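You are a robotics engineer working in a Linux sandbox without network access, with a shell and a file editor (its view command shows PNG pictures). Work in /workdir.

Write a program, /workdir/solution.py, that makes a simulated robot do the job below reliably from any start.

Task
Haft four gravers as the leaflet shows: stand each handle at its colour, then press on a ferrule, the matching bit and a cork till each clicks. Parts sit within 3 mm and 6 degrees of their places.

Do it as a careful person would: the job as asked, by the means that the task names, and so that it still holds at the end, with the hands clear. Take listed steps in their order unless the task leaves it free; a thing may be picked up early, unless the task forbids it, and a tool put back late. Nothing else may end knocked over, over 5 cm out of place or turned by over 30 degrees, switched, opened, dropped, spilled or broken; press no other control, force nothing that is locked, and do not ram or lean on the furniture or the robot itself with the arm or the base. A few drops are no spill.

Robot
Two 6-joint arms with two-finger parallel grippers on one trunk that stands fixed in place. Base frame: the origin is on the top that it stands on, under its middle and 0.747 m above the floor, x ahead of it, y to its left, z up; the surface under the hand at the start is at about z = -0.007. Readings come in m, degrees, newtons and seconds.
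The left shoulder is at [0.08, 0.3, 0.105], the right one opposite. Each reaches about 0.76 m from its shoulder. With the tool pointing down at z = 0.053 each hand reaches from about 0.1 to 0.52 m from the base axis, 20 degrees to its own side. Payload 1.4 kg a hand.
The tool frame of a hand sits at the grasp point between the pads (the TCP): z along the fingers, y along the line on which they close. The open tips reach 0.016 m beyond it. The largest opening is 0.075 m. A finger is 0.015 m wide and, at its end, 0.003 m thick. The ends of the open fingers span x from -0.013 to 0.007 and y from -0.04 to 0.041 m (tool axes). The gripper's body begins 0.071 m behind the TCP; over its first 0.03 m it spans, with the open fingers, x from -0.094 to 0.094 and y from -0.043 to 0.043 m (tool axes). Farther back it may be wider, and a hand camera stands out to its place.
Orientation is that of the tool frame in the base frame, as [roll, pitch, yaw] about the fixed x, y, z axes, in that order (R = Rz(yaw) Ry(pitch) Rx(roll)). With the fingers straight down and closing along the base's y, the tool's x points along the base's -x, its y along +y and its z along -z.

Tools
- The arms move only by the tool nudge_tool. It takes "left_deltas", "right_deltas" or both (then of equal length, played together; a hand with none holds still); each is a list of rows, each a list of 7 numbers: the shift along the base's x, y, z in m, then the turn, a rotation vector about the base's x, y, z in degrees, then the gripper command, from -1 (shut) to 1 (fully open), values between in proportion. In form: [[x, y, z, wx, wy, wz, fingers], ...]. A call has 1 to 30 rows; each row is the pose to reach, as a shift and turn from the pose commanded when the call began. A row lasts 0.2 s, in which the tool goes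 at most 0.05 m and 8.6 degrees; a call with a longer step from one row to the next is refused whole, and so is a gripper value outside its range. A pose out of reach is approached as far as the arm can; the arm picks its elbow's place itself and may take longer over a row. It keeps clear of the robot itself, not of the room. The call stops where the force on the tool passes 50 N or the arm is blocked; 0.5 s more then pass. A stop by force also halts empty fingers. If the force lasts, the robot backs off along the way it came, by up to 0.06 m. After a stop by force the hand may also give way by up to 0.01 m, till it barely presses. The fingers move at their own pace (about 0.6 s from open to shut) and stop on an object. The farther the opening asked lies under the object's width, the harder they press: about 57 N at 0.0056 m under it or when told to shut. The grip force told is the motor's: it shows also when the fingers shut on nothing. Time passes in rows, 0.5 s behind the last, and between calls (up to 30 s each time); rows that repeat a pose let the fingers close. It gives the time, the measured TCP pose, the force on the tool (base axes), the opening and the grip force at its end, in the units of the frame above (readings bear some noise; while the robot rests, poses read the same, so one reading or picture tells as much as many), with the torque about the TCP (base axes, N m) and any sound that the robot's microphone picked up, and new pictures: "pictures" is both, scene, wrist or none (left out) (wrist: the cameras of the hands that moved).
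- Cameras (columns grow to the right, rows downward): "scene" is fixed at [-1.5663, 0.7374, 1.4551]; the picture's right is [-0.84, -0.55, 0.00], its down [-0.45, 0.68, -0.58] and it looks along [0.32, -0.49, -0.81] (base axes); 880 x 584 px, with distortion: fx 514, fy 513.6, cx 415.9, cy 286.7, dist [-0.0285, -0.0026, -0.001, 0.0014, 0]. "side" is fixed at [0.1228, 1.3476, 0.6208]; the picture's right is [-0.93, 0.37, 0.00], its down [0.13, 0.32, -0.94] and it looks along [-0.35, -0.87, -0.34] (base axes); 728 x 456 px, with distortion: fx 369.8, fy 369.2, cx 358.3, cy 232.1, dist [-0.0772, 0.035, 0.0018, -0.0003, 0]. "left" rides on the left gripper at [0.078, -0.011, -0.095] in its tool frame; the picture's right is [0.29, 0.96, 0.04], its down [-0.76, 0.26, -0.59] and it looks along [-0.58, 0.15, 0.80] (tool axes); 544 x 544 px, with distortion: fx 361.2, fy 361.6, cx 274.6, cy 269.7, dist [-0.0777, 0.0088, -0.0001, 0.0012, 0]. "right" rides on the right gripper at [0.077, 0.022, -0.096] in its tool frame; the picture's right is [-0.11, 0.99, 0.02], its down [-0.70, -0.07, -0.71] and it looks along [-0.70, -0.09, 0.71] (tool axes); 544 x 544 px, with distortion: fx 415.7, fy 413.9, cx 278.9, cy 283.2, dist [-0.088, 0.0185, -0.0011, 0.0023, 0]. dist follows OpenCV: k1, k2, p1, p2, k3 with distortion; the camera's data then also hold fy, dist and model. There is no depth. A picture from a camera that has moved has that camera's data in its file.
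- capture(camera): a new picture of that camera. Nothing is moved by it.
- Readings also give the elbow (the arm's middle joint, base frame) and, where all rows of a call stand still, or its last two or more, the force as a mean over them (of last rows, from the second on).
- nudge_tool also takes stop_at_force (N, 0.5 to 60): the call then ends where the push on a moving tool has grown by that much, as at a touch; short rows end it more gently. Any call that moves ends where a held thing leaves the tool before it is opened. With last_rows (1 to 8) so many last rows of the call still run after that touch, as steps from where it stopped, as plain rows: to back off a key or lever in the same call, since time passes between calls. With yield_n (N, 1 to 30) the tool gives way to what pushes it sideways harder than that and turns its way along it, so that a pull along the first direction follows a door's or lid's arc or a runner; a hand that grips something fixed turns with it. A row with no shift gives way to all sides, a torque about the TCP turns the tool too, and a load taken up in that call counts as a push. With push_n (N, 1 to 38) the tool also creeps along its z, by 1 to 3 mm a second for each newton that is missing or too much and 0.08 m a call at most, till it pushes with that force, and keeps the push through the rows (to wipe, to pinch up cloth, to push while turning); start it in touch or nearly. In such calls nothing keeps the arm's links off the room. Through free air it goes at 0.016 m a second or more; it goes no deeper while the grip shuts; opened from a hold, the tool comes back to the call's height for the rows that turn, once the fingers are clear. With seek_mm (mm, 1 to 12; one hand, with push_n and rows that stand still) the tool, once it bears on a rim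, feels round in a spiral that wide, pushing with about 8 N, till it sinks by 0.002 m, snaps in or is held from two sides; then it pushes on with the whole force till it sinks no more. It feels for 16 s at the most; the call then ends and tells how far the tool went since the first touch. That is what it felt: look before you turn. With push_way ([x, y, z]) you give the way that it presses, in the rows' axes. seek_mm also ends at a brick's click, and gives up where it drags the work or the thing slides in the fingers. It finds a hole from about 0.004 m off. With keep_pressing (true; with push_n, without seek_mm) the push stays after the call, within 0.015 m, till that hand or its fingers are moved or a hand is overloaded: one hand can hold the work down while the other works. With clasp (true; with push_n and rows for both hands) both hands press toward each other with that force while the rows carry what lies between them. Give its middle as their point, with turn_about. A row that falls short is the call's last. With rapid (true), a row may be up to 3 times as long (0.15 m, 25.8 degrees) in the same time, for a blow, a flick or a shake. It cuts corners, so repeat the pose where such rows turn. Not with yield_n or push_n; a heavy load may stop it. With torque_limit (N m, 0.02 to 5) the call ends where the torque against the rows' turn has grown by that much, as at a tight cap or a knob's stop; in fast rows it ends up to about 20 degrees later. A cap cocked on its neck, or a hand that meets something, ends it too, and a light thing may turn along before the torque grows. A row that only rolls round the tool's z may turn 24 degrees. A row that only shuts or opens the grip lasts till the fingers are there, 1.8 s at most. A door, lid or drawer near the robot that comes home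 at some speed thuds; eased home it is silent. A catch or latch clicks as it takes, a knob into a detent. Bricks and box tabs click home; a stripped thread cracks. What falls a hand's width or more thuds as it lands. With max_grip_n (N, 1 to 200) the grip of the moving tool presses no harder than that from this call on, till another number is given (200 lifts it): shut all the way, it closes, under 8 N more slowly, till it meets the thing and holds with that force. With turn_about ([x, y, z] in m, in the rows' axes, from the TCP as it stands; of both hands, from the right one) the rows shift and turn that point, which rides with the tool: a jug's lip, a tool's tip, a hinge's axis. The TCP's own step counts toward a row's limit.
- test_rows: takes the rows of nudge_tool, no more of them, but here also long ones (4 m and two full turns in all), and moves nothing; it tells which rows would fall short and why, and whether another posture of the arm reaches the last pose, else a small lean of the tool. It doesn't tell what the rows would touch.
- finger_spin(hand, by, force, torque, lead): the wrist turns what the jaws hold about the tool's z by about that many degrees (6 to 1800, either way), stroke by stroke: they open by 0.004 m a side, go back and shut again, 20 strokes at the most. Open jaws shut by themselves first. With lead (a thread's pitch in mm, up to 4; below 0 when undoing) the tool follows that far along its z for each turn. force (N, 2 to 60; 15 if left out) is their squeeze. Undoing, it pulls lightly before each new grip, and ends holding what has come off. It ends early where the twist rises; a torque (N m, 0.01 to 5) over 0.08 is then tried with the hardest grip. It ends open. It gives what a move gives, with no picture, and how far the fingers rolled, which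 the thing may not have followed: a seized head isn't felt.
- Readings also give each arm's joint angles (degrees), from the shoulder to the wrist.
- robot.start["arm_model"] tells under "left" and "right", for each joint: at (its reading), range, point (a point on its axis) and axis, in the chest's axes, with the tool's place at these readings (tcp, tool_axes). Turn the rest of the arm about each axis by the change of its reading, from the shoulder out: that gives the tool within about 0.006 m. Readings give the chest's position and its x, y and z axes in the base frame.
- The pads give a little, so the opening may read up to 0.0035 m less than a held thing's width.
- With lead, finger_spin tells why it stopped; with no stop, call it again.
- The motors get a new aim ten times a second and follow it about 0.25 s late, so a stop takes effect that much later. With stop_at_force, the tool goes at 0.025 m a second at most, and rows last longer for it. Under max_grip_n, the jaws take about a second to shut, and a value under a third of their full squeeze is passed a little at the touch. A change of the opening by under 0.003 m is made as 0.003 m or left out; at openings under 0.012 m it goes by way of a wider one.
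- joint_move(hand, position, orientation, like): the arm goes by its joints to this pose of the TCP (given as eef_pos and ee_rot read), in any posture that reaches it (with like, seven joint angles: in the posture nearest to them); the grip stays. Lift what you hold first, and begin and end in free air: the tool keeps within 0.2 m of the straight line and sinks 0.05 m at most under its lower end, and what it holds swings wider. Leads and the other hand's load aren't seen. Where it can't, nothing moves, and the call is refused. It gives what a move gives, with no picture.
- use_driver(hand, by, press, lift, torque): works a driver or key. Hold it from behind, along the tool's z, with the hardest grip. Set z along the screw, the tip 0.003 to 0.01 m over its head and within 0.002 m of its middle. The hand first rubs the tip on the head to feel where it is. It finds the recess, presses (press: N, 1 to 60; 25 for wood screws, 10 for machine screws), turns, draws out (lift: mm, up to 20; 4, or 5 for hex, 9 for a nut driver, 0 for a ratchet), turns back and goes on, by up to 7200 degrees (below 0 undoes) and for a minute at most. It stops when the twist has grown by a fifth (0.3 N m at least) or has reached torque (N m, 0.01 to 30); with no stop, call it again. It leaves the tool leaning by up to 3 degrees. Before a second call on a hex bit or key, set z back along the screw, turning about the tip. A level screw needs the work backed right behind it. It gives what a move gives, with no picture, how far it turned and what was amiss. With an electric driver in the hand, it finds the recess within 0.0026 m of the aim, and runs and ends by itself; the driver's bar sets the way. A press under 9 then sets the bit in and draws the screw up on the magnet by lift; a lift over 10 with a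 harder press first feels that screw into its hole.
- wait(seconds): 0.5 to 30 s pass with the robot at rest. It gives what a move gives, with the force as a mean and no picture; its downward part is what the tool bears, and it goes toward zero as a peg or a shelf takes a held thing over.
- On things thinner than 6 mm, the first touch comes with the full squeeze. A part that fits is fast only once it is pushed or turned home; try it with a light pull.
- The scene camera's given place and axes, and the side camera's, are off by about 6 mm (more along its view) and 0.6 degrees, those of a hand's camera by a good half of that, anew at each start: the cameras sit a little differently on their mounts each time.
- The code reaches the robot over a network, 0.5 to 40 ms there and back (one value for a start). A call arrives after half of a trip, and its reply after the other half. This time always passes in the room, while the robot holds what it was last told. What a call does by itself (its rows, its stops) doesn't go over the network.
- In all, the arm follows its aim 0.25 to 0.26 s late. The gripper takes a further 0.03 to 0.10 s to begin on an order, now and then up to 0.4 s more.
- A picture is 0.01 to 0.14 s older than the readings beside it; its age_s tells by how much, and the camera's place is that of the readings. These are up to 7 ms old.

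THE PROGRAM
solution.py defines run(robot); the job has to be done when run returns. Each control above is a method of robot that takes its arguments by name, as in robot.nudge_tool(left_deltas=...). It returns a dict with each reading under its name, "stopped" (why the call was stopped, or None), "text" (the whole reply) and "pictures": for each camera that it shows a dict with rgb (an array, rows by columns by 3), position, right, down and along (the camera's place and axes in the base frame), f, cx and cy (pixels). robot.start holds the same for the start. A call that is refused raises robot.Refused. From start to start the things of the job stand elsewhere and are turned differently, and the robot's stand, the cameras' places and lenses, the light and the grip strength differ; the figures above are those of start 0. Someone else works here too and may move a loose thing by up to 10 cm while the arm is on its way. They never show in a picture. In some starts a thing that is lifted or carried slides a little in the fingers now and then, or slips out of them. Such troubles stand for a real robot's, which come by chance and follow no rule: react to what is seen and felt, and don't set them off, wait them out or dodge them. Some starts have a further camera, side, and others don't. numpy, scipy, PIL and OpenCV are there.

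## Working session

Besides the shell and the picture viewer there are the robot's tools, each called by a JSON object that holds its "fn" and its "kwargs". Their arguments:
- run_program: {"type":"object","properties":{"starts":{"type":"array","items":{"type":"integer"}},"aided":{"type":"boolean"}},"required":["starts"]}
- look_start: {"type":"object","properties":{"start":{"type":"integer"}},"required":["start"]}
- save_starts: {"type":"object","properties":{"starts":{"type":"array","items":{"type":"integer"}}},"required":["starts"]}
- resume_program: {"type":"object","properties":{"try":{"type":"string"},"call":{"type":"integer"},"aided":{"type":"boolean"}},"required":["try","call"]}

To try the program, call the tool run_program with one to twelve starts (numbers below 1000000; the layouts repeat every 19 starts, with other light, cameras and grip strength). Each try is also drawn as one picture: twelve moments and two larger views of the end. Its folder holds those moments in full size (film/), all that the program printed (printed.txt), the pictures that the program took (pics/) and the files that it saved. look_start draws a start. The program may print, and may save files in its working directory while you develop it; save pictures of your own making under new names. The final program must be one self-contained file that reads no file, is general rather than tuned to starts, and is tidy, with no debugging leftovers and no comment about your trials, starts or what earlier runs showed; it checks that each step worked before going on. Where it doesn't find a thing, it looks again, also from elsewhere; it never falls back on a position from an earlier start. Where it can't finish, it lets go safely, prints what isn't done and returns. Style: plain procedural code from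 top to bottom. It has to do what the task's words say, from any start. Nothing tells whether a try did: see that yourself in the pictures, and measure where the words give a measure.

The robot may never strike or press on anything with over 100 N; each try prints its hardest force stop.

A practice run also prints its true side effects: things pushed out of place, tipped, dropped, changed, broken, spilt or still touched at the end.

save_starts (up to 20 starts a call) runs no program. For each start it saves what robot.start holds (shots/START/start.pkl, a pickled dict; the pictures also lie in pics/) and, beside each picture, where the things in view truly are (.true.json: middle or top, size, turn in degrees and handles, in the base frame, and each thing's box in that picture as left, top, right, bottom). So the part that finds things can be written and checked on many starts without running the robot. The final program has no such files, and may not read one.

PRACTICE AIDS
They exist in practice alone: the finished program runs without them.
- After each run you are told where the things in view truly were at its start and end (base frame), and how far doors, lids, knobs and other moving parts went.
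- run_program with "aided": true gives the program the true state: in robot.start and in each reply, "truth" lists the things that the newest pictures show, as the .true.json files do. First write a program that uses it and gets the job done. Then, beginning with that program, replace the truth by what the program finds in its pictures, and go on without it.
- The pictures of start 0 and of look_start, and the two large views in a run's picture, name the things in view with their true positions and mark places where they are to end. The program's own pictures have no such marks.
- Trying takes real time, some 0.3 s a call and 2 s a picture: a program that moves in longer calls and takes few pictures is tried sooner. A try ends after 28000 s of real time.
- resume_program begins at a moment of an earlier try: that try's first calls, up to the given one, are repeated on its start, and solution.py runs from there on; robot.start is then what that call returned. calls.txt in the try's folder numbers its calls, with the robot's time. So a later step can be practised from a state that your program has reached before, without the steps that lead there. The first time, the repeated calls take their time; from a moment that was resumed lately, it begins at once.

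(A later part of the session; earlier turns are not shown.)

View /workdir/v/m.png

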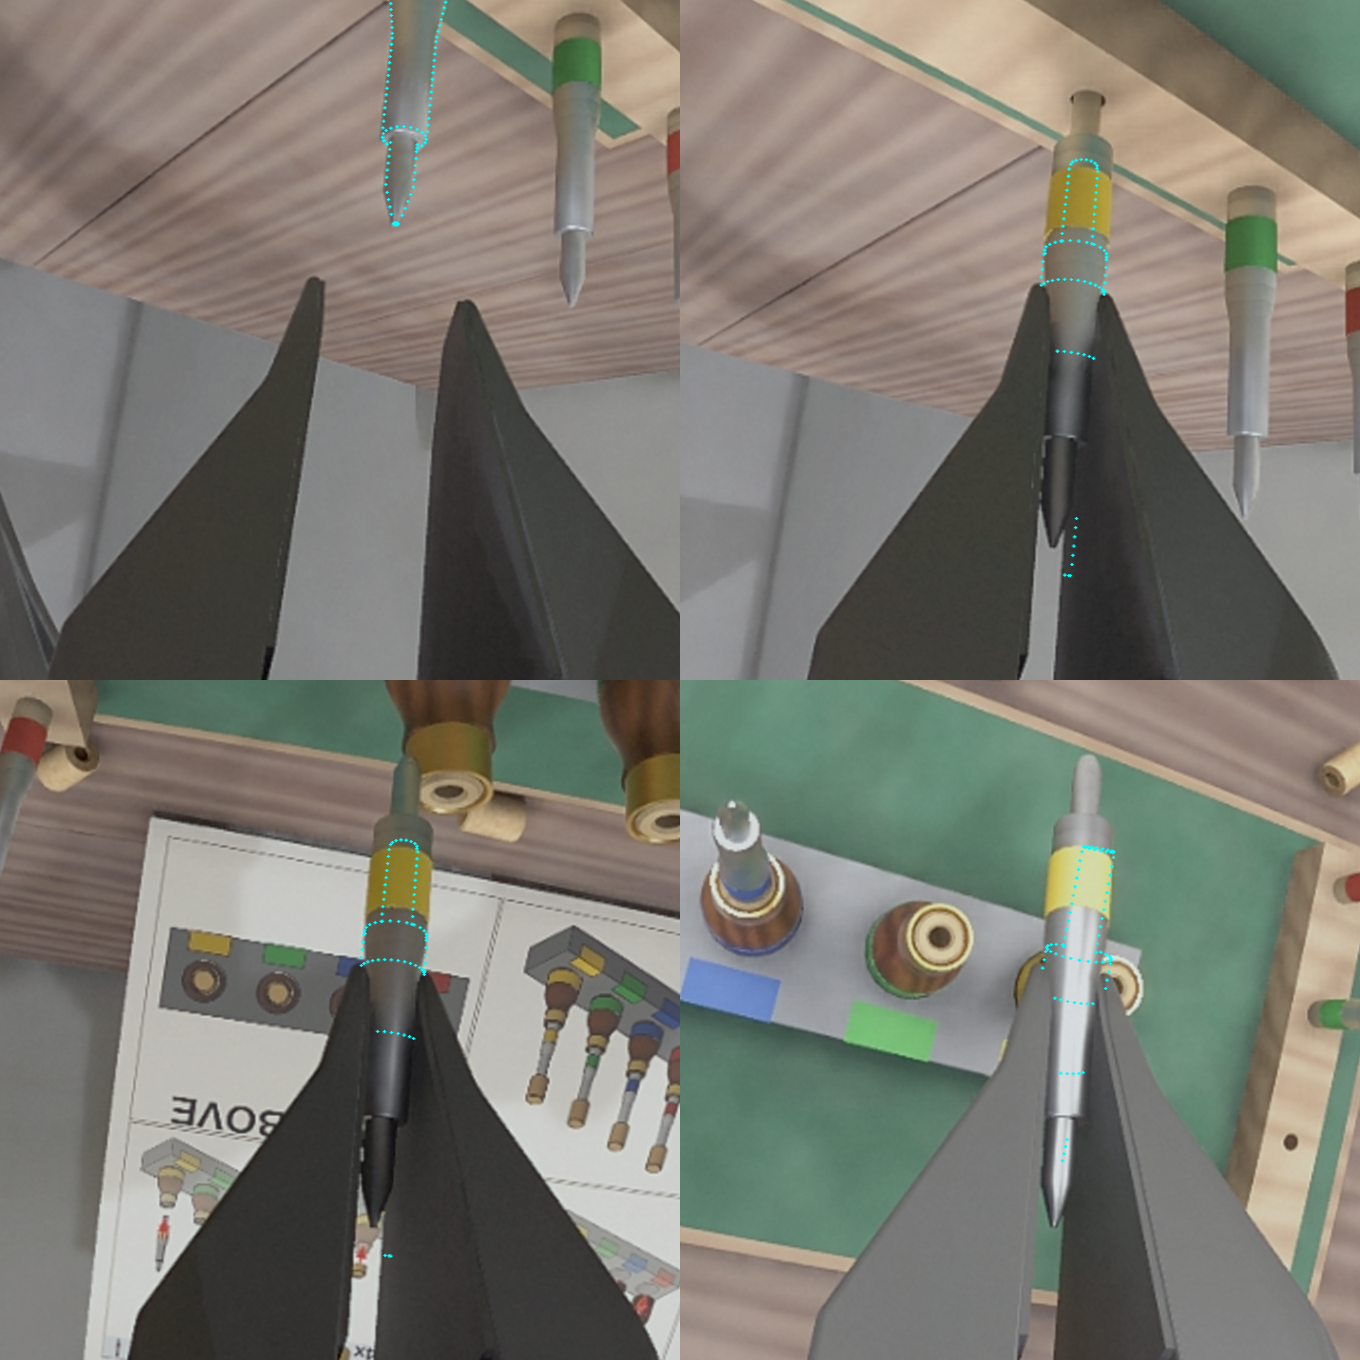

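```bash
cd /workdir && ls && cat mk.sh && wc -l src/*.py && cat q6.py
```

```text
bak
base.py
cal0.pkl
cal1.pkl
cal10.pkl
cal13.pkl
cal4.pkl
cb.py
cc.py
cd.py
ce.py
cf.py
cg.py
ch.py
cj.py
d0.pkl
dev.py
e1.py
e2.py
e3.py
e4.py
e5.py
e9.py
found0.pkl
found1.pkl
found10.pkl
found13.pkl
found4.pkl
g1.py
g2.py
g3.py
g4.py
g5.py
g6.py
g7.py
jm.py
js.py
kin.py
lay.py
layouts.txt
lib.py
m2.py
m3.py
m4.py
m5.py
mk.sh
mont.py
o1.txt
o2.txt
pics
ps.py
q1.py
q2.py
q3.py
q4.py
q5.py
q6.py
r8.sh
rp.py
runs
sb.py
sh.sh
shots
solution.py
src
st.py
start0
t1.py
t10.py
t11.py
t12.py
t13.py
t14.py
t15.py
t2.py
t3.py
t4.py
t5.py
t6.py
t7.py
t8.py
t9.py
tb.py
v
vis0.py
cd /workdir; if [ "$1" = final ]; then cat src/p*.py > solution.py; else cat src/p*.py dev.py > solution.py; fi; python -m pyflakes solution.py 2>/dev/null | grep -v "redefinition of unused '_'" ; python -c "import ast;ast.parse(open('solution.py').read())"; wc -l solution.py
  351 src/p1_geom.py
  268 src/p2_vision.py
  107 src/p3_model.py
  247 src/p4_find.py
  191 src/p5_motion.py
  329 src/p6_plan.py
  439 src/p7_task.py
 1932 total
from rp import *
import time
ims=[]
for run,i in [('012_start29',47),('029_start63',89),('029_start65',313),('015_start26',0),('016_start41',472),('022_start50',592),('029_start65',457),('029_start65',315)]:
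    L,S=load(run)
    if not i: i=min(k for k in R['F'] if k>113)
    v=before_look(i); h=v['hand']; job[h]['slid']=True; b=job[h]['hold']; lib.photograph=lambda h:v; t=time.time(); v=look(h); p=job[h]['held']
    f=fit_part(p,p['pose'],spread(.0003,.005),[v]); print(run,i,job[h]['slid'],f['found'],f['sought'],tw(b,job[h]['hold']).round(1),'%.1fs'%(time.time()-t))
    ims.append(ov(dict(v,image=255*(np.clip(v['image'],0,255)/255)**.7),pedges(p,v),(80,60,400),1))
cv2.imwrite('v/m.png',np.vstack([np.hstack(ims[:4]),np.hstack(ims[4:])])[:,:,::-1])
```

```bash
cd /workdir && diff -r bak/src_i src | head -150
```

```text
diff -r bak/src_i/p5_motion.py src/p5_motion.py
17c17
<                          opening=FULL_OPENING, width=robot.start[hand + "_width"], held=None, caught=False, gain=np.ones(3),
---
>                          opening=FULL_OPENING, width=robot.start[hand + "_width"], held=None, slid=False, gain=np.ones(3),
39a40
>         arm["slid"] |= "left the tool" in str(reply["stopped"]) or abs(reply[hand + "_width"] - arm["width"]) > MM
43d43
<         arm["caught"] |= "left the tool" in str(reply["stopped"])
diff -r bak/src_i/p7_task.py src/p7_task.py
58c58
<     """The hold as it was or, if the fingers lost the part and caught it again, as it may be now."""
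---
>     """The hold as it was or, if there are signs that the part slid far between the pads, as it may be now."""
61,62c61,62
<     slid = [hold @ frame(way * slide * down) for way in (1, -1) for slide in np.arange(3, 80, 6) * MM]
<     return [other for other in slid if arm["caught"] and suits_opening(hand, arm["held"]["kind"], other)] or [hold]
---
>     others = [hold @ frame(slide * MM * down) for slide in (*range(0, 80, 6), *range(-6, -80, -6))]
>     return [other for other in others if arm["slid"] and suits_opening(hand, arm["held"]["kind"], other)] or [hold]
80c80
<     job[hand].update(hold=np.linalg.inv(tool) @ part["pose"], caught=False)
---
>     job[hand].update(hold=np.linalg.inv(tool) @ part["pose"], slid=best["sought"] > 25 and best["share"] < 0.35)
218c218
<             arm.update(held=part, caught=False)
---
>             arm.update(held=part, slid=False)
269c269
<             and is_near(arm["hold"], hold, 3 * MM, 8 * DEG)):
---
>             and not arm["slid"] and is_near(arm["hold"], hold, 3 * MM, 8 * DEG)):
389c389
<         if arm["held"] and arm["caught"]:
---
>         if arm["held"] and arm["slid"]:
```

```bash
cd /workdir && cat src/p5_motion.py src/p7_task.py
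```

```text
# ---------------------------------------------------------------- moving
# Friction holds each joint back from its aim by bias + lag * (direction of its last motion).

def begin(robot):
    job.clear()
    job.update(robot=robot, mm=MM, holder_known=False, sockets=[None] * 4, stacks=[[], [], [], []], failures=[], clicks=0,
               random=np.random.default_rng(0),
               parts=[dict(kind=kind, colour=colour if shape["band"] else None, pose=None, last=None, sought=False, home=None, foreseen=None)
                      for kind, shape in SHAPES.items() for colour in COLOURS])
    for hand in SIDE:
        tool, picture = read_tool(robot.start, hand), robot.start["pictures"][hand]
        axes = Rotation.from_matrix(np.c_[picture["right"], picture["down"], picture["along"]]).as_matrix()
        joints = solve_joints(hand, tool)
        job[hand] = dict(joints=joints, aim=joints, way=np.zeros(6), bias=np.zeros(6), lag=JOINT_LAG.copy(), unsure=0.0,
                         opening=FULL_OPENING, width=robot.start[hand + "_width"], held=None, slid=False, gain=np.ones(3),
                         errors=np.zeros((6, 6)), mount=np.linalg.inv(tool) @ frame(picture["position"], axes))


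def send(hand, aims, **options):
    """Play a row for each joint aim. Tells whether all were played, and nothing slipped out of the fingers."""
    arm = job[hand]
    grip = float(np.clip(2 * arm["opening"] / FULL_OPENING - 1, -1, 1))
    steps = [arm["aim"]]
    for aim in aims:
        twist = twist_between(*arm_chain(hand, [steps[-1], aim])[0])
        count = max(np.linalg.norm(twist[:3]) / 0.048, np.linalg.norm(twist[3:]) / (8.2 * DEG))
        steps += list(np.linspace(steps[-1], aim, 2 + int(count))[1:])
    for first in range(1, len(steps), 30):
        start, *poses = arm_chain(hand, steps[first - 1:first + 30])[0]
        rows = [(twist_between(start, pose) / np.repeat([1, DEG], 3)).tolist() + [grip] for pose in poses]
        try:
            reply = job["reply"] = job["robot"].nudge_tool(**{hand + "_deltas": rows}, **options)
        except job["robot"].Refused:
            return False
        joints = solve_joints(hand, read_tool(reply, hand))
        fell_short = re.search(r"out of reach.*?row (\d+)", reply["text"])
        played = int(fell_short[1]) - 1 if fell_short else len(rows)
        arm["slid"] |= "left the tool" in str(reply["stopped"]) or abs(reply[hand + "_width"] - arm["width"]) > MM
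        arm.update(joints=joints, aim=steps[first - 1 + played], width=reply[hand + "_width"],
                   way=np.clip(arm["way"] + (joints - arm["joints"]) / (0.15 * DEG), -1, 1))
        job["clicks"] += "snap" in str(reply.get("heard"))
        slipped = arm["held"] and arm["width"] < 2 * MM
        if reply["stopped"]:
            arm.update(aim=joints, unsure=1.0)
        if slipped:
            lose(let_go(hand))
        if slipped or reply["stopped"] or fell_short:
            return False
    return True


def lead_along(hand, path):
    """Aims that make the joints follow `path` in spite of their friction."""
    arm = job[hand]
    pending = np.clip(arm["aim"] - arm["joints"] - arm["bias"], -1.5 * arm["lag"], 1.5 * arm["lag"])
    if np.abs(path[-1] - arm["joints"]).max() > 1.5 * DEG:
        pending *= 0
    lead, last, aims = np.zeros(6), arm["joints"], []
    for joints in path:
        way = np.sign(joints - last) * (np.abs(joints - last) > JOINT_STEP)
        lead = np.where(way, way * np.maximum(arm["lag"], way * pending), lead)
        last = np.where(way, joints, last)
        aims.append(np.where(lead, joints, last) + arm["bias"] + lead)
    return aims


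def reckon_aim(hand, moved):
    """A stop sets the aim to a pose that is not told. The next moves through free air show what it is."""
    arm = job[hand]
    lead = arm["aim"] - arm["joints"] - arm["bias"]
    likely = np.where(moved, arm["lag"] * arm["way"], np.clip(lead, -arm["lag"], arm["lag"]))
    arm.update(aim=arm["aim"] - arm["unsure"] * (lead - likely), unsure=0.7 * arm["unsure"])


def follow(hand, path):
    """Go through free air along a path of joint readings, and learn the joints' friction from where it ends."""
    arm = job[hand]
    before, aims = arm["joints"], lead_along(hand, path)
    if not send(hand, aims + aims[-1:]):
        arm["aim"] = arm["joints"] + arm["bias"]
        return False
    asked, moved = np.abs(path - before).max(0) > JOINT_STEP, np.abs(arm["joints"] - before) > 0.2 * DEG
    reckon_aim(hand, moved)
    way = np.sign(np.where(asked, aims[-1] - path[-1] - arm["bias"], arm["joints"] - before))
    short = np.clip((arm["aim"] - arm["joints"] - arm["bias"]) * way - arm["lag"], -JOINT_LAG, JOINT_LAG) * moved
    arm.update(lag=np.clip(arm["lag"] + 0.12 * short, 0.3 * JOINT_LAG, 3 * JOINT_LAG),
               bias=arm["bias"] + 0.07 * short * way, aim=arm["aim"] - 0.07 * short * way)
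    return True


def tool_pose(hand):
    return true_tool(hand, job[hand]["joints"], job[hand]["way"])


def paced(hand, corners, step):
    """Rows along the straight joint paths between `corners`, at most `step` long, with a soft start and end."""
    fine = np.vstack([np.linspace(a, b, 40) for a, b in zip(corners, corners[1:])])
    poses = arm_chain(hand, fine)[0]
    angles = Rotation.from_matrix(poses[1:, :3, :3] @ np.swapaxes(poses[:-1, :3, :3], 1, 2)).magnitude()
    way = np.r_[0, np.cumsum(np.maximum(np.linalg.norm(np.diff(poses[:, :3, 3], axis=0), axis=1), 0.3 * angles) + 1e-9)]
    speeds = np.ones(1)
    while speeds.sum() * step / 3 < way[-1]:
        count = np.arange(1, len(speeds) + 2)
        speeds = np.minimum(3, np.minimum(count, count[::-1]))
    marks = np.cumsum(speeds) / speeds.sum() * way[-1]
    return np.stack([np.interp(marks, way, column) for column in fine.T], 1)


def straight_path(hand, pose):
    """Joint readings that take the tool along a straight line to `pose`."""
    arm = job[hand]
    start = tool_pose(hand)
    path = joints_for(hand, nudged(start, np.linspace(0, 1, 7)[1:, None] * twist_between(start, pose)))
    play = arm["errors"][5]
    ahead = path - arm["joints"] - play * arm["way"]
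    return [arm["joints"], *(path - play * np.clip(arm["way"] + ahead / (0.05 * DEG), -1, 1))]


def reach(hand, pose, step=20 * MM, within=None):
    """Go straight to `pose`, and correct till the tool is `within` that distance of it."""
    for _ in range(1 if within is None else 3):
        path = straight_path(hand, pose)
        if joint_room(np.array(path[1:])).min() < 0 or not follow(hand, paced(hand, path, step)):
            return False
        if within is None or is_near(tool_pose(hand), pose, within, within / 0.03):
            break
    return True


def trim(hand, local, goal, within):
    """Bring the tool's point `local` over `goal`, mainly by the wrist, which makes the finest steps."""
    arm, start, shares = job[hand], tool_pose(hand), np.array([0.15, 1, 0, 1, 1, 0])
    for attempt in range(8):
        point = carry(tool_pose(hand), local)
        slopes = jacobian(hand, arm["joints"], point)[:3] * shares
        turns = np.linalg.solve(slopes.T @ slopes + 0.015 ** 2 * np.eye(6), slopes.T @ (goal - point))
        height, turns[1] = -slopes[2, 1] * turns[1], 0
        turns *= np.linalg.norm(slopes * turns, axis=0) > within * (1 + 0.12 * attempt)
        if not turns.any() or not is_near(tool_pose(hand), start, 15 * MM, 4 * DEG):
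            return
        if height < 2.5 * MM:
            turns[1] = (GAP - height) / slopes[2, 1]
        follow(hand, [arm["joints"] + turns * shares])


def lower(hand, local, height):
    """Lower the tool's point `local` to this height by the shoulder alone, which keeps it on its line."""
    joints, point = job[hand]["joints"], carry(tool_pose(hand), local)
    angle = (height - point[2]) / min(jacobian(hand, joints, point)[2, 1], -0.1)
    aims = lead_along(hand, np.linspace(joints, joints + angle * np.eye(6)[1], 7)[1:])
    return send(hand, aims + aims[-1:])


def push(hand, point, force, shift, righting):
    """Press straight down with `force` at `point`, as it would be after this shift and turn."""
    arm, onward = job[hand], shift - 3 * MM * UP * (force > 0)
    slopes = jacobian(hand, arm["joints"], point)
    ways = np.tanh(2 * np.linalg.solve(slopes, np.r_[onward, righting]) / (np.linalg.norm(onward) + 1e-9))
    aim = (arm["joints"] + arm["bias"] + np.linalg.solve(slopes, np.r_[shift, righting]) + arm["lag"] * ways
           - force * slopes[2] / JOINT_STIFFNESS)
    aims = paced(hand, [arm["aim"], np.clip(aim, JOINT_LOW, JOINT_HIGH)], 12 * MM)
    return send(hand, [*aims, aims[-1], aims[-1]])


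def set_fingers(hand, opening):
    job[hand]["opening"] = opening
    send(hand, [job[hand]["aim"]] * 4)


def photograph(hand):
    arm = job[hand]
    send(hand, [arm["aim"]], pictures="wrist")
    view = make_view(job["reply"], hand)
    view["image"] *= arm["gain"]
    arm["view"] = dict(view, joints=arm["joints"], way=arm["way"])
    return arm["view"]


def let_go(hand):
    """Count the held part as lying where it now is."""
    arm = job[hand]
    part, arm["held"] = arm["held"], None
    part["pose"] = tool_pose(hand) @ arm["hold"]
    return part


def lose(part):
    part.update(pose=None, last=part["pose"][:3, 3], sought=False)
    job["stacks"] = [[other for other in stack if other is not part] for stack in job["stacks"]]


# ---------------------------------------------------------------- looking

def is_fitted(part):
    return any(part is other for stack in job["stacks"] for other in stack)


def loose_parts():
    return [part for part in job["parts"] if part["pose"] is not None and not is_fitted(part)]


def missing_parts():
    return [part for part in job["parts"] if part["pose"] is None]


def something_moved():
    return not job["holder_known"] or any(not part["sought"] for part in missing_parts())


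def is_gone(fit):
    return fit["sought"] > 45 and fit["share"] < 0.25


def look(hand):
    """Take a picture. It corrects the arm's errors, the holder's place and the hold, and shows which parts are gone."""
    arm, view = job[hand], photograph(hand)
    if arm["held"]:
        arm["held"]["pose"] = tool_pose(hand) @ arm["hold"]
    locate(view, fixed_solids()[3:] + other_solids())
    watched = loose_parts()
    if job["holder_known"]:
        doubt_anew(0, level_spread(MM, 0.6 * DEG))
        fit = fix_on(view, "holder", holder_edges(job["holder"]), other_solids(), 30)
        job["holder_known"] = fit["sought"] < 100 or fit["share"] > 0.4
        watched += [stack[-1] for stack in job["stacks"] if stack and fit["share"] > LEAST_SHARE]
    view["tool"] = view["camera"] @ np.linalg.inv(arm["mount"])
    for part in watched:
        if part is arm["held"]:
            measure_hold(hand, view)
        elif is_gone(fit_part(part, part["pose"], spread(2 * MM, 2 * DEG), [view])):
            lose(part)
    return view


def centred(hold):
    """The nearest hold that lies squarely between the pads."""
    axis = hold[:3, 2]
    square = unit(axis * ([0, 1, 0] if abs(axis[1]) > 0.7 else [1, 0, 1]))
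    return frame(hold[:3, 3] * [1, 0, 1], turn(np.cross(axis, square)) @ hold[:3, :3])


def suits_opening(hand, kind, hold):
    return -4 * MM < job[hand]["width"] - grip_on(kind, hold)[0] < 1.5 * MM


def likely_holds(hand):
    """The hold as it was or, if there are signs that the part slid far between the pads, as it may be now."""
    arm, hold = job[hand], centred(job[hand]["hold"])
    down = -np.sign((tool_pose(hand) @ hold)[2, 2]) * UP
    others = [hold @ frame(slide * MM * down) for slide in (*range(0, 80, 6), *range(-6, -80, -6))]
    return [other for other in others if arm["slid"] and suits_opening(hand, arm["held"]["kind"], other)] or [hold]


def measure_hold(hand, view):
    """Refine the hold by the view. The part may also have slid or swung between the pads."""
    part, holds, tool = job[hand]["held"], likely_holds(hand), view["tool"]
    narrow, wide = (turned_spread(spread([shift, 0.2 * MM, shift], np.array([0.6, angle, 0.6]) * DEG), tool[:3, :3])
                    for shift, angle in ((0.5 * MM, 1.2), (4 * MM, 10)))
    best = fit_part(part, tool @ holds[0], narrow, [view])
    for swing in np.array([0, 20, -20, 40, -40]) * DEG:
        for hold in holds if swing == 0 or best["share"] < 0.45 else []:
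            guess = tool @ twist_frame(swing * np.eye(6)[4], PAD_POINTS[0]) @ hold
            fit = fit_part(part, fit_part(part, guess, wide, [view])["pose"], narrow, [view])
            if fit["share"] > max(0.45, best["share"] + 0.15) and fit["found"] > best["found"] + 4:
                best = fit
    part["pose"] = best["pose"]
    if part["kind"] == "cork":
        orient_cork(part, [view])
    job[hand].update(hold=np.linalg.inv(tool) @ part["pose"], slid=best["sought"] > 25 and best["share"] < 0.35)


def measure_loose(part, view):
    """Refine a loose part's place by the view. Tells whether it is still there."""
    fit = fit_part(part, part["pose"], spread([2.5 * MM, 2.5 * MM, 0.4 * MM], np.array([1, 1, 4]) * DEG), [view])
    if fit["sought"] > 25 and fit["share"] < 0.38:
        lose(part)
        return False
    part["pose"] = fit["pose"]
    if part["kind"] == "cork":
        orient_cork(part, [view])
    return True


def as_read(view):
    """Turns places that the view shows into places as the arm's readings have them."""
    return true_tool(view["hand"], view["joints"], view["way"]) @ np.linalg.inv(view["tool"])


def viewpoints(hand, points, weights):
    """Joint readings in free air from which the camera looks down on the points, and how well it shows each."""
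    random, count, mount = job["random"], 5000, job[hand]["mount"]
    axes = turn(random.normal(0, [0.4, 0.4, 0], (count, 3))) @ turn(random.uniform(-np.pi, np.pi, (count, 1)) * UP) * [1, -1, -1]
    targets = random.normal(random.choice(points, count, p=weights / weights.sum()), [0.05, 0.05, 0])
    tools = frame(targets - random.uniform(0.25, 0.38, (count, 1)) * axes[..., 2], axes) @ np.linalg.inv(mount)
    tools = tools[(joint_room(joints_for(hand, tools)) > 3 * DEG) & (tools[:, 2, 3] > table_height() + 0.15)][:80]
    for tool in tools[clearance(hand, tools, obstacles(hand)) >= TRAVEL_ROOM] if len(tools) else []:
        view = dict(job[hand]["view"], camera=tool @ mount)
        eye = view["camera"][:3, 3]
        shown = in_picture(view, project(view, points), 30) & ~behind_fingers(view, points, 5 * MM)
        shown &= ~hidden_by(fixed_solids()[2:] + other_solids(), eye, points)
        yield hand, joints_for(hand, tool), eye, shown * np.minimum(1, 0.28 / np.linalg.norm(points - eye, axis=1)) ** 2


def find_hole(cork):
    """Look at a cork's ends till it is plain which one has the hole."""
    for _ in range(3):
        if cork["pose"] is None or cork["hole"] > 0.5 or something_moved():
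            return
        ends = point_on("cork", cork["pose"], np.array([[-1.5], [24.7]]))
        choices = [(shown.max() * (unit(eye - ends.mean(0)) @ cork["pose"][:3, 2]) ** 2, hand, joints)
                   for side in SIDE for hand, joints, eye, shown in viewpoints(side, ends, np.ones(2))]
        if choices:
            _, hand, joints = max(choices, key=lambda choice: choice[0])
            if take_turn(hand) and travel(hand, joints):
                view = look(hand)
                if cork["pose"] is not None:
                    measure_loose(cork, view)


def find_on_gravers(views):
    """Look for the missing parts where they belong: one that slips may fall into place."""
    for part in missing_parts():
        for index, stack in enumerate(job["stacks"]):
            seat = seat_pose(part["kind"], index)
            if part["pose"] is None and len(stack) == level_of(part["kind"]):
                fit = fit_part(part, seat, spread([MM, MM, 3 * MM], 2 * DEG), nearest_views(views, seat[:3, 3], 5))
                if fit["found"] > 90 and fit["share"] > LEAST_SHARE:
                    part["pose"] = fit["pose"]
                    if part["home"] == index:
                        stack.append(part)


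def search(views=()):
    """Look from one place after another till the holder and the missing parts are found. Tells whether they are."""
    views, points = list(views), over_ground(TABLE[::8, ::8].reshape(-1, 3), 10 * MM)
    points = points[distances(fixed_solids()[4:], points, MM) > 0]
    seen = np.zeros(len(points))
    for leniency in np.linspace(0, 0.08, SEARCH_VIEWS):
        centres = [(job["board"][:3, 3], 0.3) if part["last"] is None else (part["last"], 0.08) for part in missing_parts()]
        centres += [] if job["holder_known"] else [(job["holder"][:3, 3], 0.12)]
        if not centres:
            break
        weights = 0.4 ** seen * sum(size / (size ** 2 + ((points - centre)[:, :2] ** 2).sum(1)) ** 2 for centre, size in centres)
        eyes = np.array([UP] + [view["camera"][:3, 3] for view in views])
        hands = [hand for hand in SIDE if not job[OTHER[hand]]["held"]]
        choices = [choice for hand in hands for choice in viewpoints(hand, points, weights)]
        if not choices:
            continue
        merits = [shown @ weights * min(np.linalg.norm(eyes - eye, axis=1).min() + 0.05, 0.17) * (0.85 if is_parked(hand) else 1)
                  for hand, _, eye, shown in choices]
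        hand, joints, _, shown = choices[np.argmax(merits)]
        if take_turn(hand) and travel(hand, joints):
            views.append(look(hand))
            seen += shown
            if len(views) > 1 and (job["holder_known"] or find_holder(views)):
                find_parts(views, leniency)
                find_on_gravers(views)
    for part in missing_parts():
        part["sought"] = True
    return job["holder_known"] and not missing_parts()


def survey():
    """Look the table over with both hands, and find all that is on it."""
    views = []
    for aside in (0, 12 * DEG):
        for hand in SIDE:
            rise(hand, 0.04)
            for joints in [PARKED, *(SURVEY - aside * np.eye(6)[0]), PARKED]:
                if follow(hand, paced(hand, [job[hand]["joints"], joints], 36 * MM)) and joints is not PARKED:
                    views.append(photograph(hand))
        if calibrate(views):
            find_parts(views)
            search(views)
            return True
    return False


# ---------------------------------------------------------------- picking up and fitting

def descend(hand, tool):
    """Come down exactly onto this pose of the tool."""
    goal = carry(tool, PAD_POINTS[0])
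    if not reach(hand, shifted(tool, GAP * way_out(tool)), 10 * MM, 3 * MM):
        return False
    trim(hand, PAD_POINTS[0], goal, 0.6 * MM)
    return all(carry(tool_pose(hand), PAD_POINTS[0])[2] < goal[2] + MM or lower(hand, PAD_POINTS[0], goal[2]) for _ in range(2))


def pick_up(plan):
    """Grip the part where a close look shows it, and lift it. Tells whether it is in the hand."""
    hand, part = plan["hand"], plan["part"]
    arm, kind, planned = job[hand], part["kind"], part["pose"]
    hold = np.linalg.inv(plan["tool"]) @ planned
    way = way_out(plan["tool"])
    arm["opening"] = plan["opening"]
    if not (take_turn(hand) and travel(hand, joints_for(hand, shifted(plan["tool"], hover_height(kind, hold, plan["tool"]) * way)))):
        return False
    view = look(hand)
    if something_moved() or not measure_loose(part, view) or not is_near(part["pose"], planned, 3.5 * MM, 12 * DEG):
        return False
    tool = as_read(view) @ part["pose"] @ np.linalg.inv(hold)
    if descend(hand, tool):
        set_fingers(hand, 0)
        arm["hold"] = np.linalg.inv(tool_pose(hand)) @ as_read(view) @ part["pose"]
        if suits_opening(hand, kind, hold):
            arm.update(held=part, slid=False)
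            rise(hand, 40 * MM)
            look(hand)
            return arm["held"] is not None
    set_fingers(hand, plan["opening"])
    rise(hand, hover_height(kind, hold, plan["tool"]))
    lose(part)
    return False


def release(hand, opening):
    lift = hover_height(job[hand]["held"]["kind"], job[hand]["hold"], tool_pose(hand))
    part = let_go(hand)
    set_fingers(hand, opening)
    rise(hand, lift)
    return part


def upright(hand, stance, foot):
    """The tool's pose nearest to `stance` at which the held part stands upright with its foot at `foot`."""
    arm = job[hand]
    axes = turn(np.cross(stance[:3, :3] @ arm["hold"][:3, 2], UP)) @ stance[:3, :3]
    return frame(foot - axes @ point_on(arm["held"]["kind"], arm["hold"], 0), axes)


def full_depth(kind):
    return (SHAPES[kind]["mouth"] - SHAPES[kind]["seat"]) * job["mm"]


def mouth_for(kind, index):
    return point_on(kind, seat_pose(kind, index), 0) + full_depth(kind) * UP


def top_of(base, index, view):
    """The top of this graver's handle or bit by the arm's readings; None if the view shows that it is gone."""
    doubt = spread([0.8 * MM, 0.8 * MM, 0.15 * MM] if view["located"] else 1.5 * MM, 0.5 * DEG)
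    fit = fit_part(base, seat_pose(base["kind"], index), doubt, [view])
    if is_gone(fit):
        job["holder_known"] = False
        return None
    if fit["share"] > 0.4:
        base["pose"] = fit["pose"]
    return carry(as_read(view) @ base["pose"], length_of(base["kind"]) / 2 * UP)


def sight_mouth(hand, index):
    """Look where the held part's foot has to meet the graver; None if the part or the graver has shifted much."""
    arm, hold = job[hand], job[hand]["hold"]
    view = look(hand)
    stack = job["stacks"][index]
    if not (arm["held"] and job["holder_known"] and len(stack) == level_of(arm["held"]["kind"])
            and not arm["slid"] and is_near(arm["hold"], hold, 3 * MM, 8 * DEG)):
        return None
    return top_of(stack[::2][-1], index, view) if stack else carry(as_read(view), mouth_for("handle", index))


def excess(vector, allowed):
    return max(np.linalg.norm(vector) - allowed, 0) * unit(vector)


def bear_down(hand, local, mouth, force, sink=0.0):
    """Press the tool's point `local` on, and steer back if it strays or the held part tilts. Gives its depth."""
    point = carry(tool_pose(hand), local)
    axis = (tool_pose(hand) @ job[hand]["hold"])[:3, 2] if job[hand]["held"] else UP
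    back = 0.7 * excess((mouth - point) * [1, 1, 0], (0.8 + 0.15 * force) * MM)
    push(hand, point, force, back - sink * UP, excess(np.cross(axis, UP), 2.5 * DEG) * (force > 1))
    return mouth[2] - carry(tool_pose(hand), local)[2]


def press(hand, local, mouth, most_depth, most_force):
    """Sink the tool's point `local` into the mouth and press, harder step by step, till it clicks.

    What bears on a rim, or goes past the graver, is not forced. Gives the depth that was reached.
    """
    held, clicks, depth = job[hand]["held"], job["clicks"], 0
    trim(hand, local, mouth, 0.3 * MM)
    lower(hand, local, mouth[2] - 3.5 * MM)
    for force in (1, 1, 2, 3, *range(6, most_force + 1, 4)):
        depth = bear_down(hand, local, mouth, force, np.clip(most_depth - depth, 0, 5 * MM if force < 6 else 2 * MM))
        borne = job[hand]["held"] is held and not job["reply"]["stopped"] and depth < most_depth + (3 + 0.8 * force) * MM
        if job["clicks"] > clicks or depth < 2.5 * MM or not borne:
            break
    for share in (0.4, 0.1, 0) if borne and force > 3 else (0,):
        depth = bear_down(hand, local, mouth, share * force)
    return depth


def is_in(hand, mouth, depth, clicks, attempt):
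    """Whether the held part has clicked since that count, or is at least in so far that it may be let go.

    A cork comes off again easily, so it is rather pressed on anew.
    """
    arm, kind = job[hand], job[hand]["held"]["kind"]
    if kind == "handle":
        return depth > full_depth(kind) - 3 * MM
    if job["clicks"] > clicks or depth < 5 * MM or (kind == "cork" and attempt < 2):
        return job["clicks"] > clicks
    look(hand)
    offset = point_on(kind, tool_pose(hand) @ arm["hold"], 0) - mouth
    return arm["held"] and 5 * MM < -offset[2] < full_depth(kind) + 3 * MM and np.linalg.norm(offset[:2]) < 4 * MM


def fit_to_graver(hand, goal, attempt):
    """Tells whether the held part could be brought onto the goal's graver."""
    arm, index, stance = job[hand], goal["index"], goal["tool"]
    kind, clicks, depth = arm["held"]["kind"], job["clicks"], 0
    if (stance @ arm["hold"])[2, 2] < 0:
        arm["hold"] = arm["hold"] * [1, -1, -1, 1]
    if not travel(hand, joints_for(hand, upright(hand, stance, mouth_for(kind, index) + 20 * MM * UP))):
        return False
    mouth = sight_mouth(hand, index)
    away = unit((stance @ arm["mount"])[:3, 2] * [1, 1, 0])
    for along, across in AIM_OFFSETS * (1 + 0.5 * attempt) * SHAPES[kind]["leeway"] * MM:
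        if mouth is None or not arm["held"] or not reach(hand, upright(hand, stance, mouth + GAP * UP), 10 * MM, 2 * MM):
            return False
        mouth = sight_mouth(hand, index)
        if mouth is not None and is_near(tool_pose(hand), upright(hand, stance, mouth + GAP * UP), 4.5 * MM, 2.5 * DEG):
            if kind == "ferrule":
                # The later it touched the rim, the nearer to the camera it is than it looks.
                along += 0.65 * np.clip(depth + 0.25 * MM, -1.5 * MM, 2.5 * MM)
            aim = mouth + along * away + across * np.cross(UP, away)
            depth = press(hand, point_on(kind, arm["hold"], 0), aim, full_depth(kind), 0 if kind == "handle" else MOST_FORCE)
            if arm["held"] and is_in(hand, mouth, depth, clicks, attempt):
                return True
    return False


def tamp(hand, index):
    """Press with the fingertips on the rim of a ferrule that sits on its handle."""
    handle, axes = job["stacks"][index][0], tool_pose(hand)[:3, :3]
    corner = TIP_CORNERS[(TIP_CORNERS @ axes[2]).argmin()]
    set_fingers(hand, TAMP_OPENING * job["mm"])
    for _ in range(2):
        top = top_of(handle, index, look(hand))
        if top is None or something_moved() or not reach(hand, frame(top + 2 * GAP * UP - axes @ corner, axes), 10 * MM, 2 * MM):
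            return
    press(hand, corner, top + GAP * UP, GAP, MOST_FORCE)
    rise(hand, 36 * MM)


def leave_on_graver(hand, goal, clicks):
    """Let go of the part, see to it that it has clicked since that count, and check that it stays.

    A ferrule may slide in the grip before it clicks. It is then tamped, and failing that fitted anew.
    """
    part, index = release(hand, goal["opening"]), goal["index"]
    kind = part["kind"]
    part["pose"] = seat_pose(kind, index)
    for _ in range(3):
        if kind == "ferrule" and job["clicks"] == clicks and not something_moved():
            tamp(hand, index)
    part["home"] = index if kind == "handle" or job["clicks"] > clicks else None
    if part["pose"] is not None and (part["home"] == index or kind != "ferrule"):
        job["stacks"][index].append(part)
    look(hand)
    return is_fitted(part)


def put_down(hand, goal):
    """Set the held part on the felt. It has to be looked for afterwards, since it may roll or tip."""
    arm = job[hand]
    if np.isfinite(goal["cost"]):
        lift = hover_height(arm["held"]["kind"], arm["hold"], goal["tool"]) * way_out(goal["tool"])
        if travel(hand, joints_for(hand, shifted(goal["tool"], lift))) and descend(hand, shifted(goal["tool"], -1.5 * MM * UP)):
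            lose(release(hand, goal["opening"]))


def deliver(hand, may_fit):
    """Fit the held part to a graver and check it there, or else put it down. Tells whether it is fitted."""
    arm = job[hand]
    for attempt in range(5):
        if arm["held"] and arm["slid"]:
            look(hand)
        if not job["holder_known"]:
            search()
        if not arm["held"]:
            break
        goal, clicks = choose_goal(hand, may_fit and job["holder_known"] and attempt < 3), job["clicks"]
        if goal["index"] is None:
            put_down(hand, goal)
        elif fit_to_graver(hand, goal, attempt):
            return leave_on_graver(hand, goal, clicks)
        job["failures"].append(goal["tool"])
        rise(hand, 25 * MM)
    return False


# ---------------------------------------------------------------- the job

def haft_gravers():
    """Fit the parts kind by kind in the leaflet's order, till all are home or too much has gone wrong."""
    setbacks = 0
    while setbacks < MOST_SETBACKS and not all(map(is_fitted, job["parts"])) and not any(job[hand]["held"] for hand in SIDE):
        kind = next(part["kind"] for part in job["parts"] if not is_fitted(part))
        for cork in loose_parts() if kind == "cork" else []:
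            find_hole(cork)
        due = [part for part in loose_parts() if part["kind"] == kind]
        if something_moved() or not due:
            setbacks += 0 if search() else 4
            continue
        plan = plan_ahead(kind) or choose_pick(due)
        if not np.isfinite(plan["cost"]):
            lose(due[0])
            setbacks += 6
        elif not pick_up(plan):
            job["failures"].append(plan["tool"])
            setbacks += 1
        elif not deliver(plan["hand"], plan["part"]["kind"] == kind):
            setbacks += 1


def run(robot):
    begin(robot)
    if survey():
        haft_gravers()
        for hand in SIDE:
            deliver(hand, False)
            take_turn(OTHER[hand])
    else:
        print("The parts board and the holder were not found.")
    undone = [name_of(part) for part in job["parts"] if not is_fitted(part) or part["home"] is None]
    print("Not home: " + ", ".join(undone) if undone else "All four gravers are hafted.")
```

```bash
cd /workdir && sed -i "s/('015_start26',0),/('029_start63',93),/" q6.py && timeout 500 python q6.py 2>&1 | tail -12
```

```text
029_start63 89 False 170 217 [ 6.2  0.5 29.4  0.1  0.6 -0. ] 0.2s
029_start65 313 False 101 124 [13.3  0.5 16.6  0.3 -5.1 -0.2] 0.5s
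Traceback (most recent call last):
  File "/workdir/q6.py", line 7, in <module>
    v=before_look(i); h=v['hand']; job[h]['slid']=True; b=job[h]['hold']; lib.photograph=lambda h:v; t=time.time(); v=look(h); p=job[h]['held']
  File "/workdir/rp.py", line 17, in before_look
    restore(i-1,'look'); v=raw(i); job[v['hand']].update(joints=v['joints'],way=v['way'],width=v['width'],view=v); return v
                           ~~~^^^
  File "/workdir/rp.py", line 13, in raw
    r=R['L'][i]; h=list(r['pictures'])[0]; r=dict(r,pictures={h:dict(r['pictures'][h],rgb=img(i))})
                   ~~~~~~~~~~~~~~~~~~~^^^
IndexError: list index out of range
```

```bash
cd /workdir && sed -i "s/('029_start63',93),/('029_start63',89),/" q6.py && timeout 500 python q6.py 2>&1 | tail -9; cp -r src bak/src_j; sh mk.sh
```

```text
012_start29 47 False 174 214 [ 7.5 -0.4 35.6 -0.2 -0.5  0. ] 0.2s
029_start63 89 False 170 217 [ 6.2  0.5 29.4  0.1  0.6 -0. ] 0.3s
029_start65 313 False 101 124 [13.3  0.5 16.6  0.3 -5.1 -0.2] 0.6s
029_start63 89 False 170 217 [ 6.2  0.5 29.4  0.1  0.6 -0. ] 0.2s
016_start41 472 False 62 121 [-2.4 -0.2  6.1 -0.1  7.6 -0.1] 0.4s
022_start50 592 False 6 13 [ 2.2  0.  -1.3  0.  19.7 -0. ] 0.2s
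029_start65 457 False 74 137 [ 1.2 -0.7  0.2  0.2 15.7  0.2] 0.8s
029_start65 315 False 113 142 [13.5 -0.1 16.6  0.1 -5.8 -0.1] 0.6s
2058 solution.py
```

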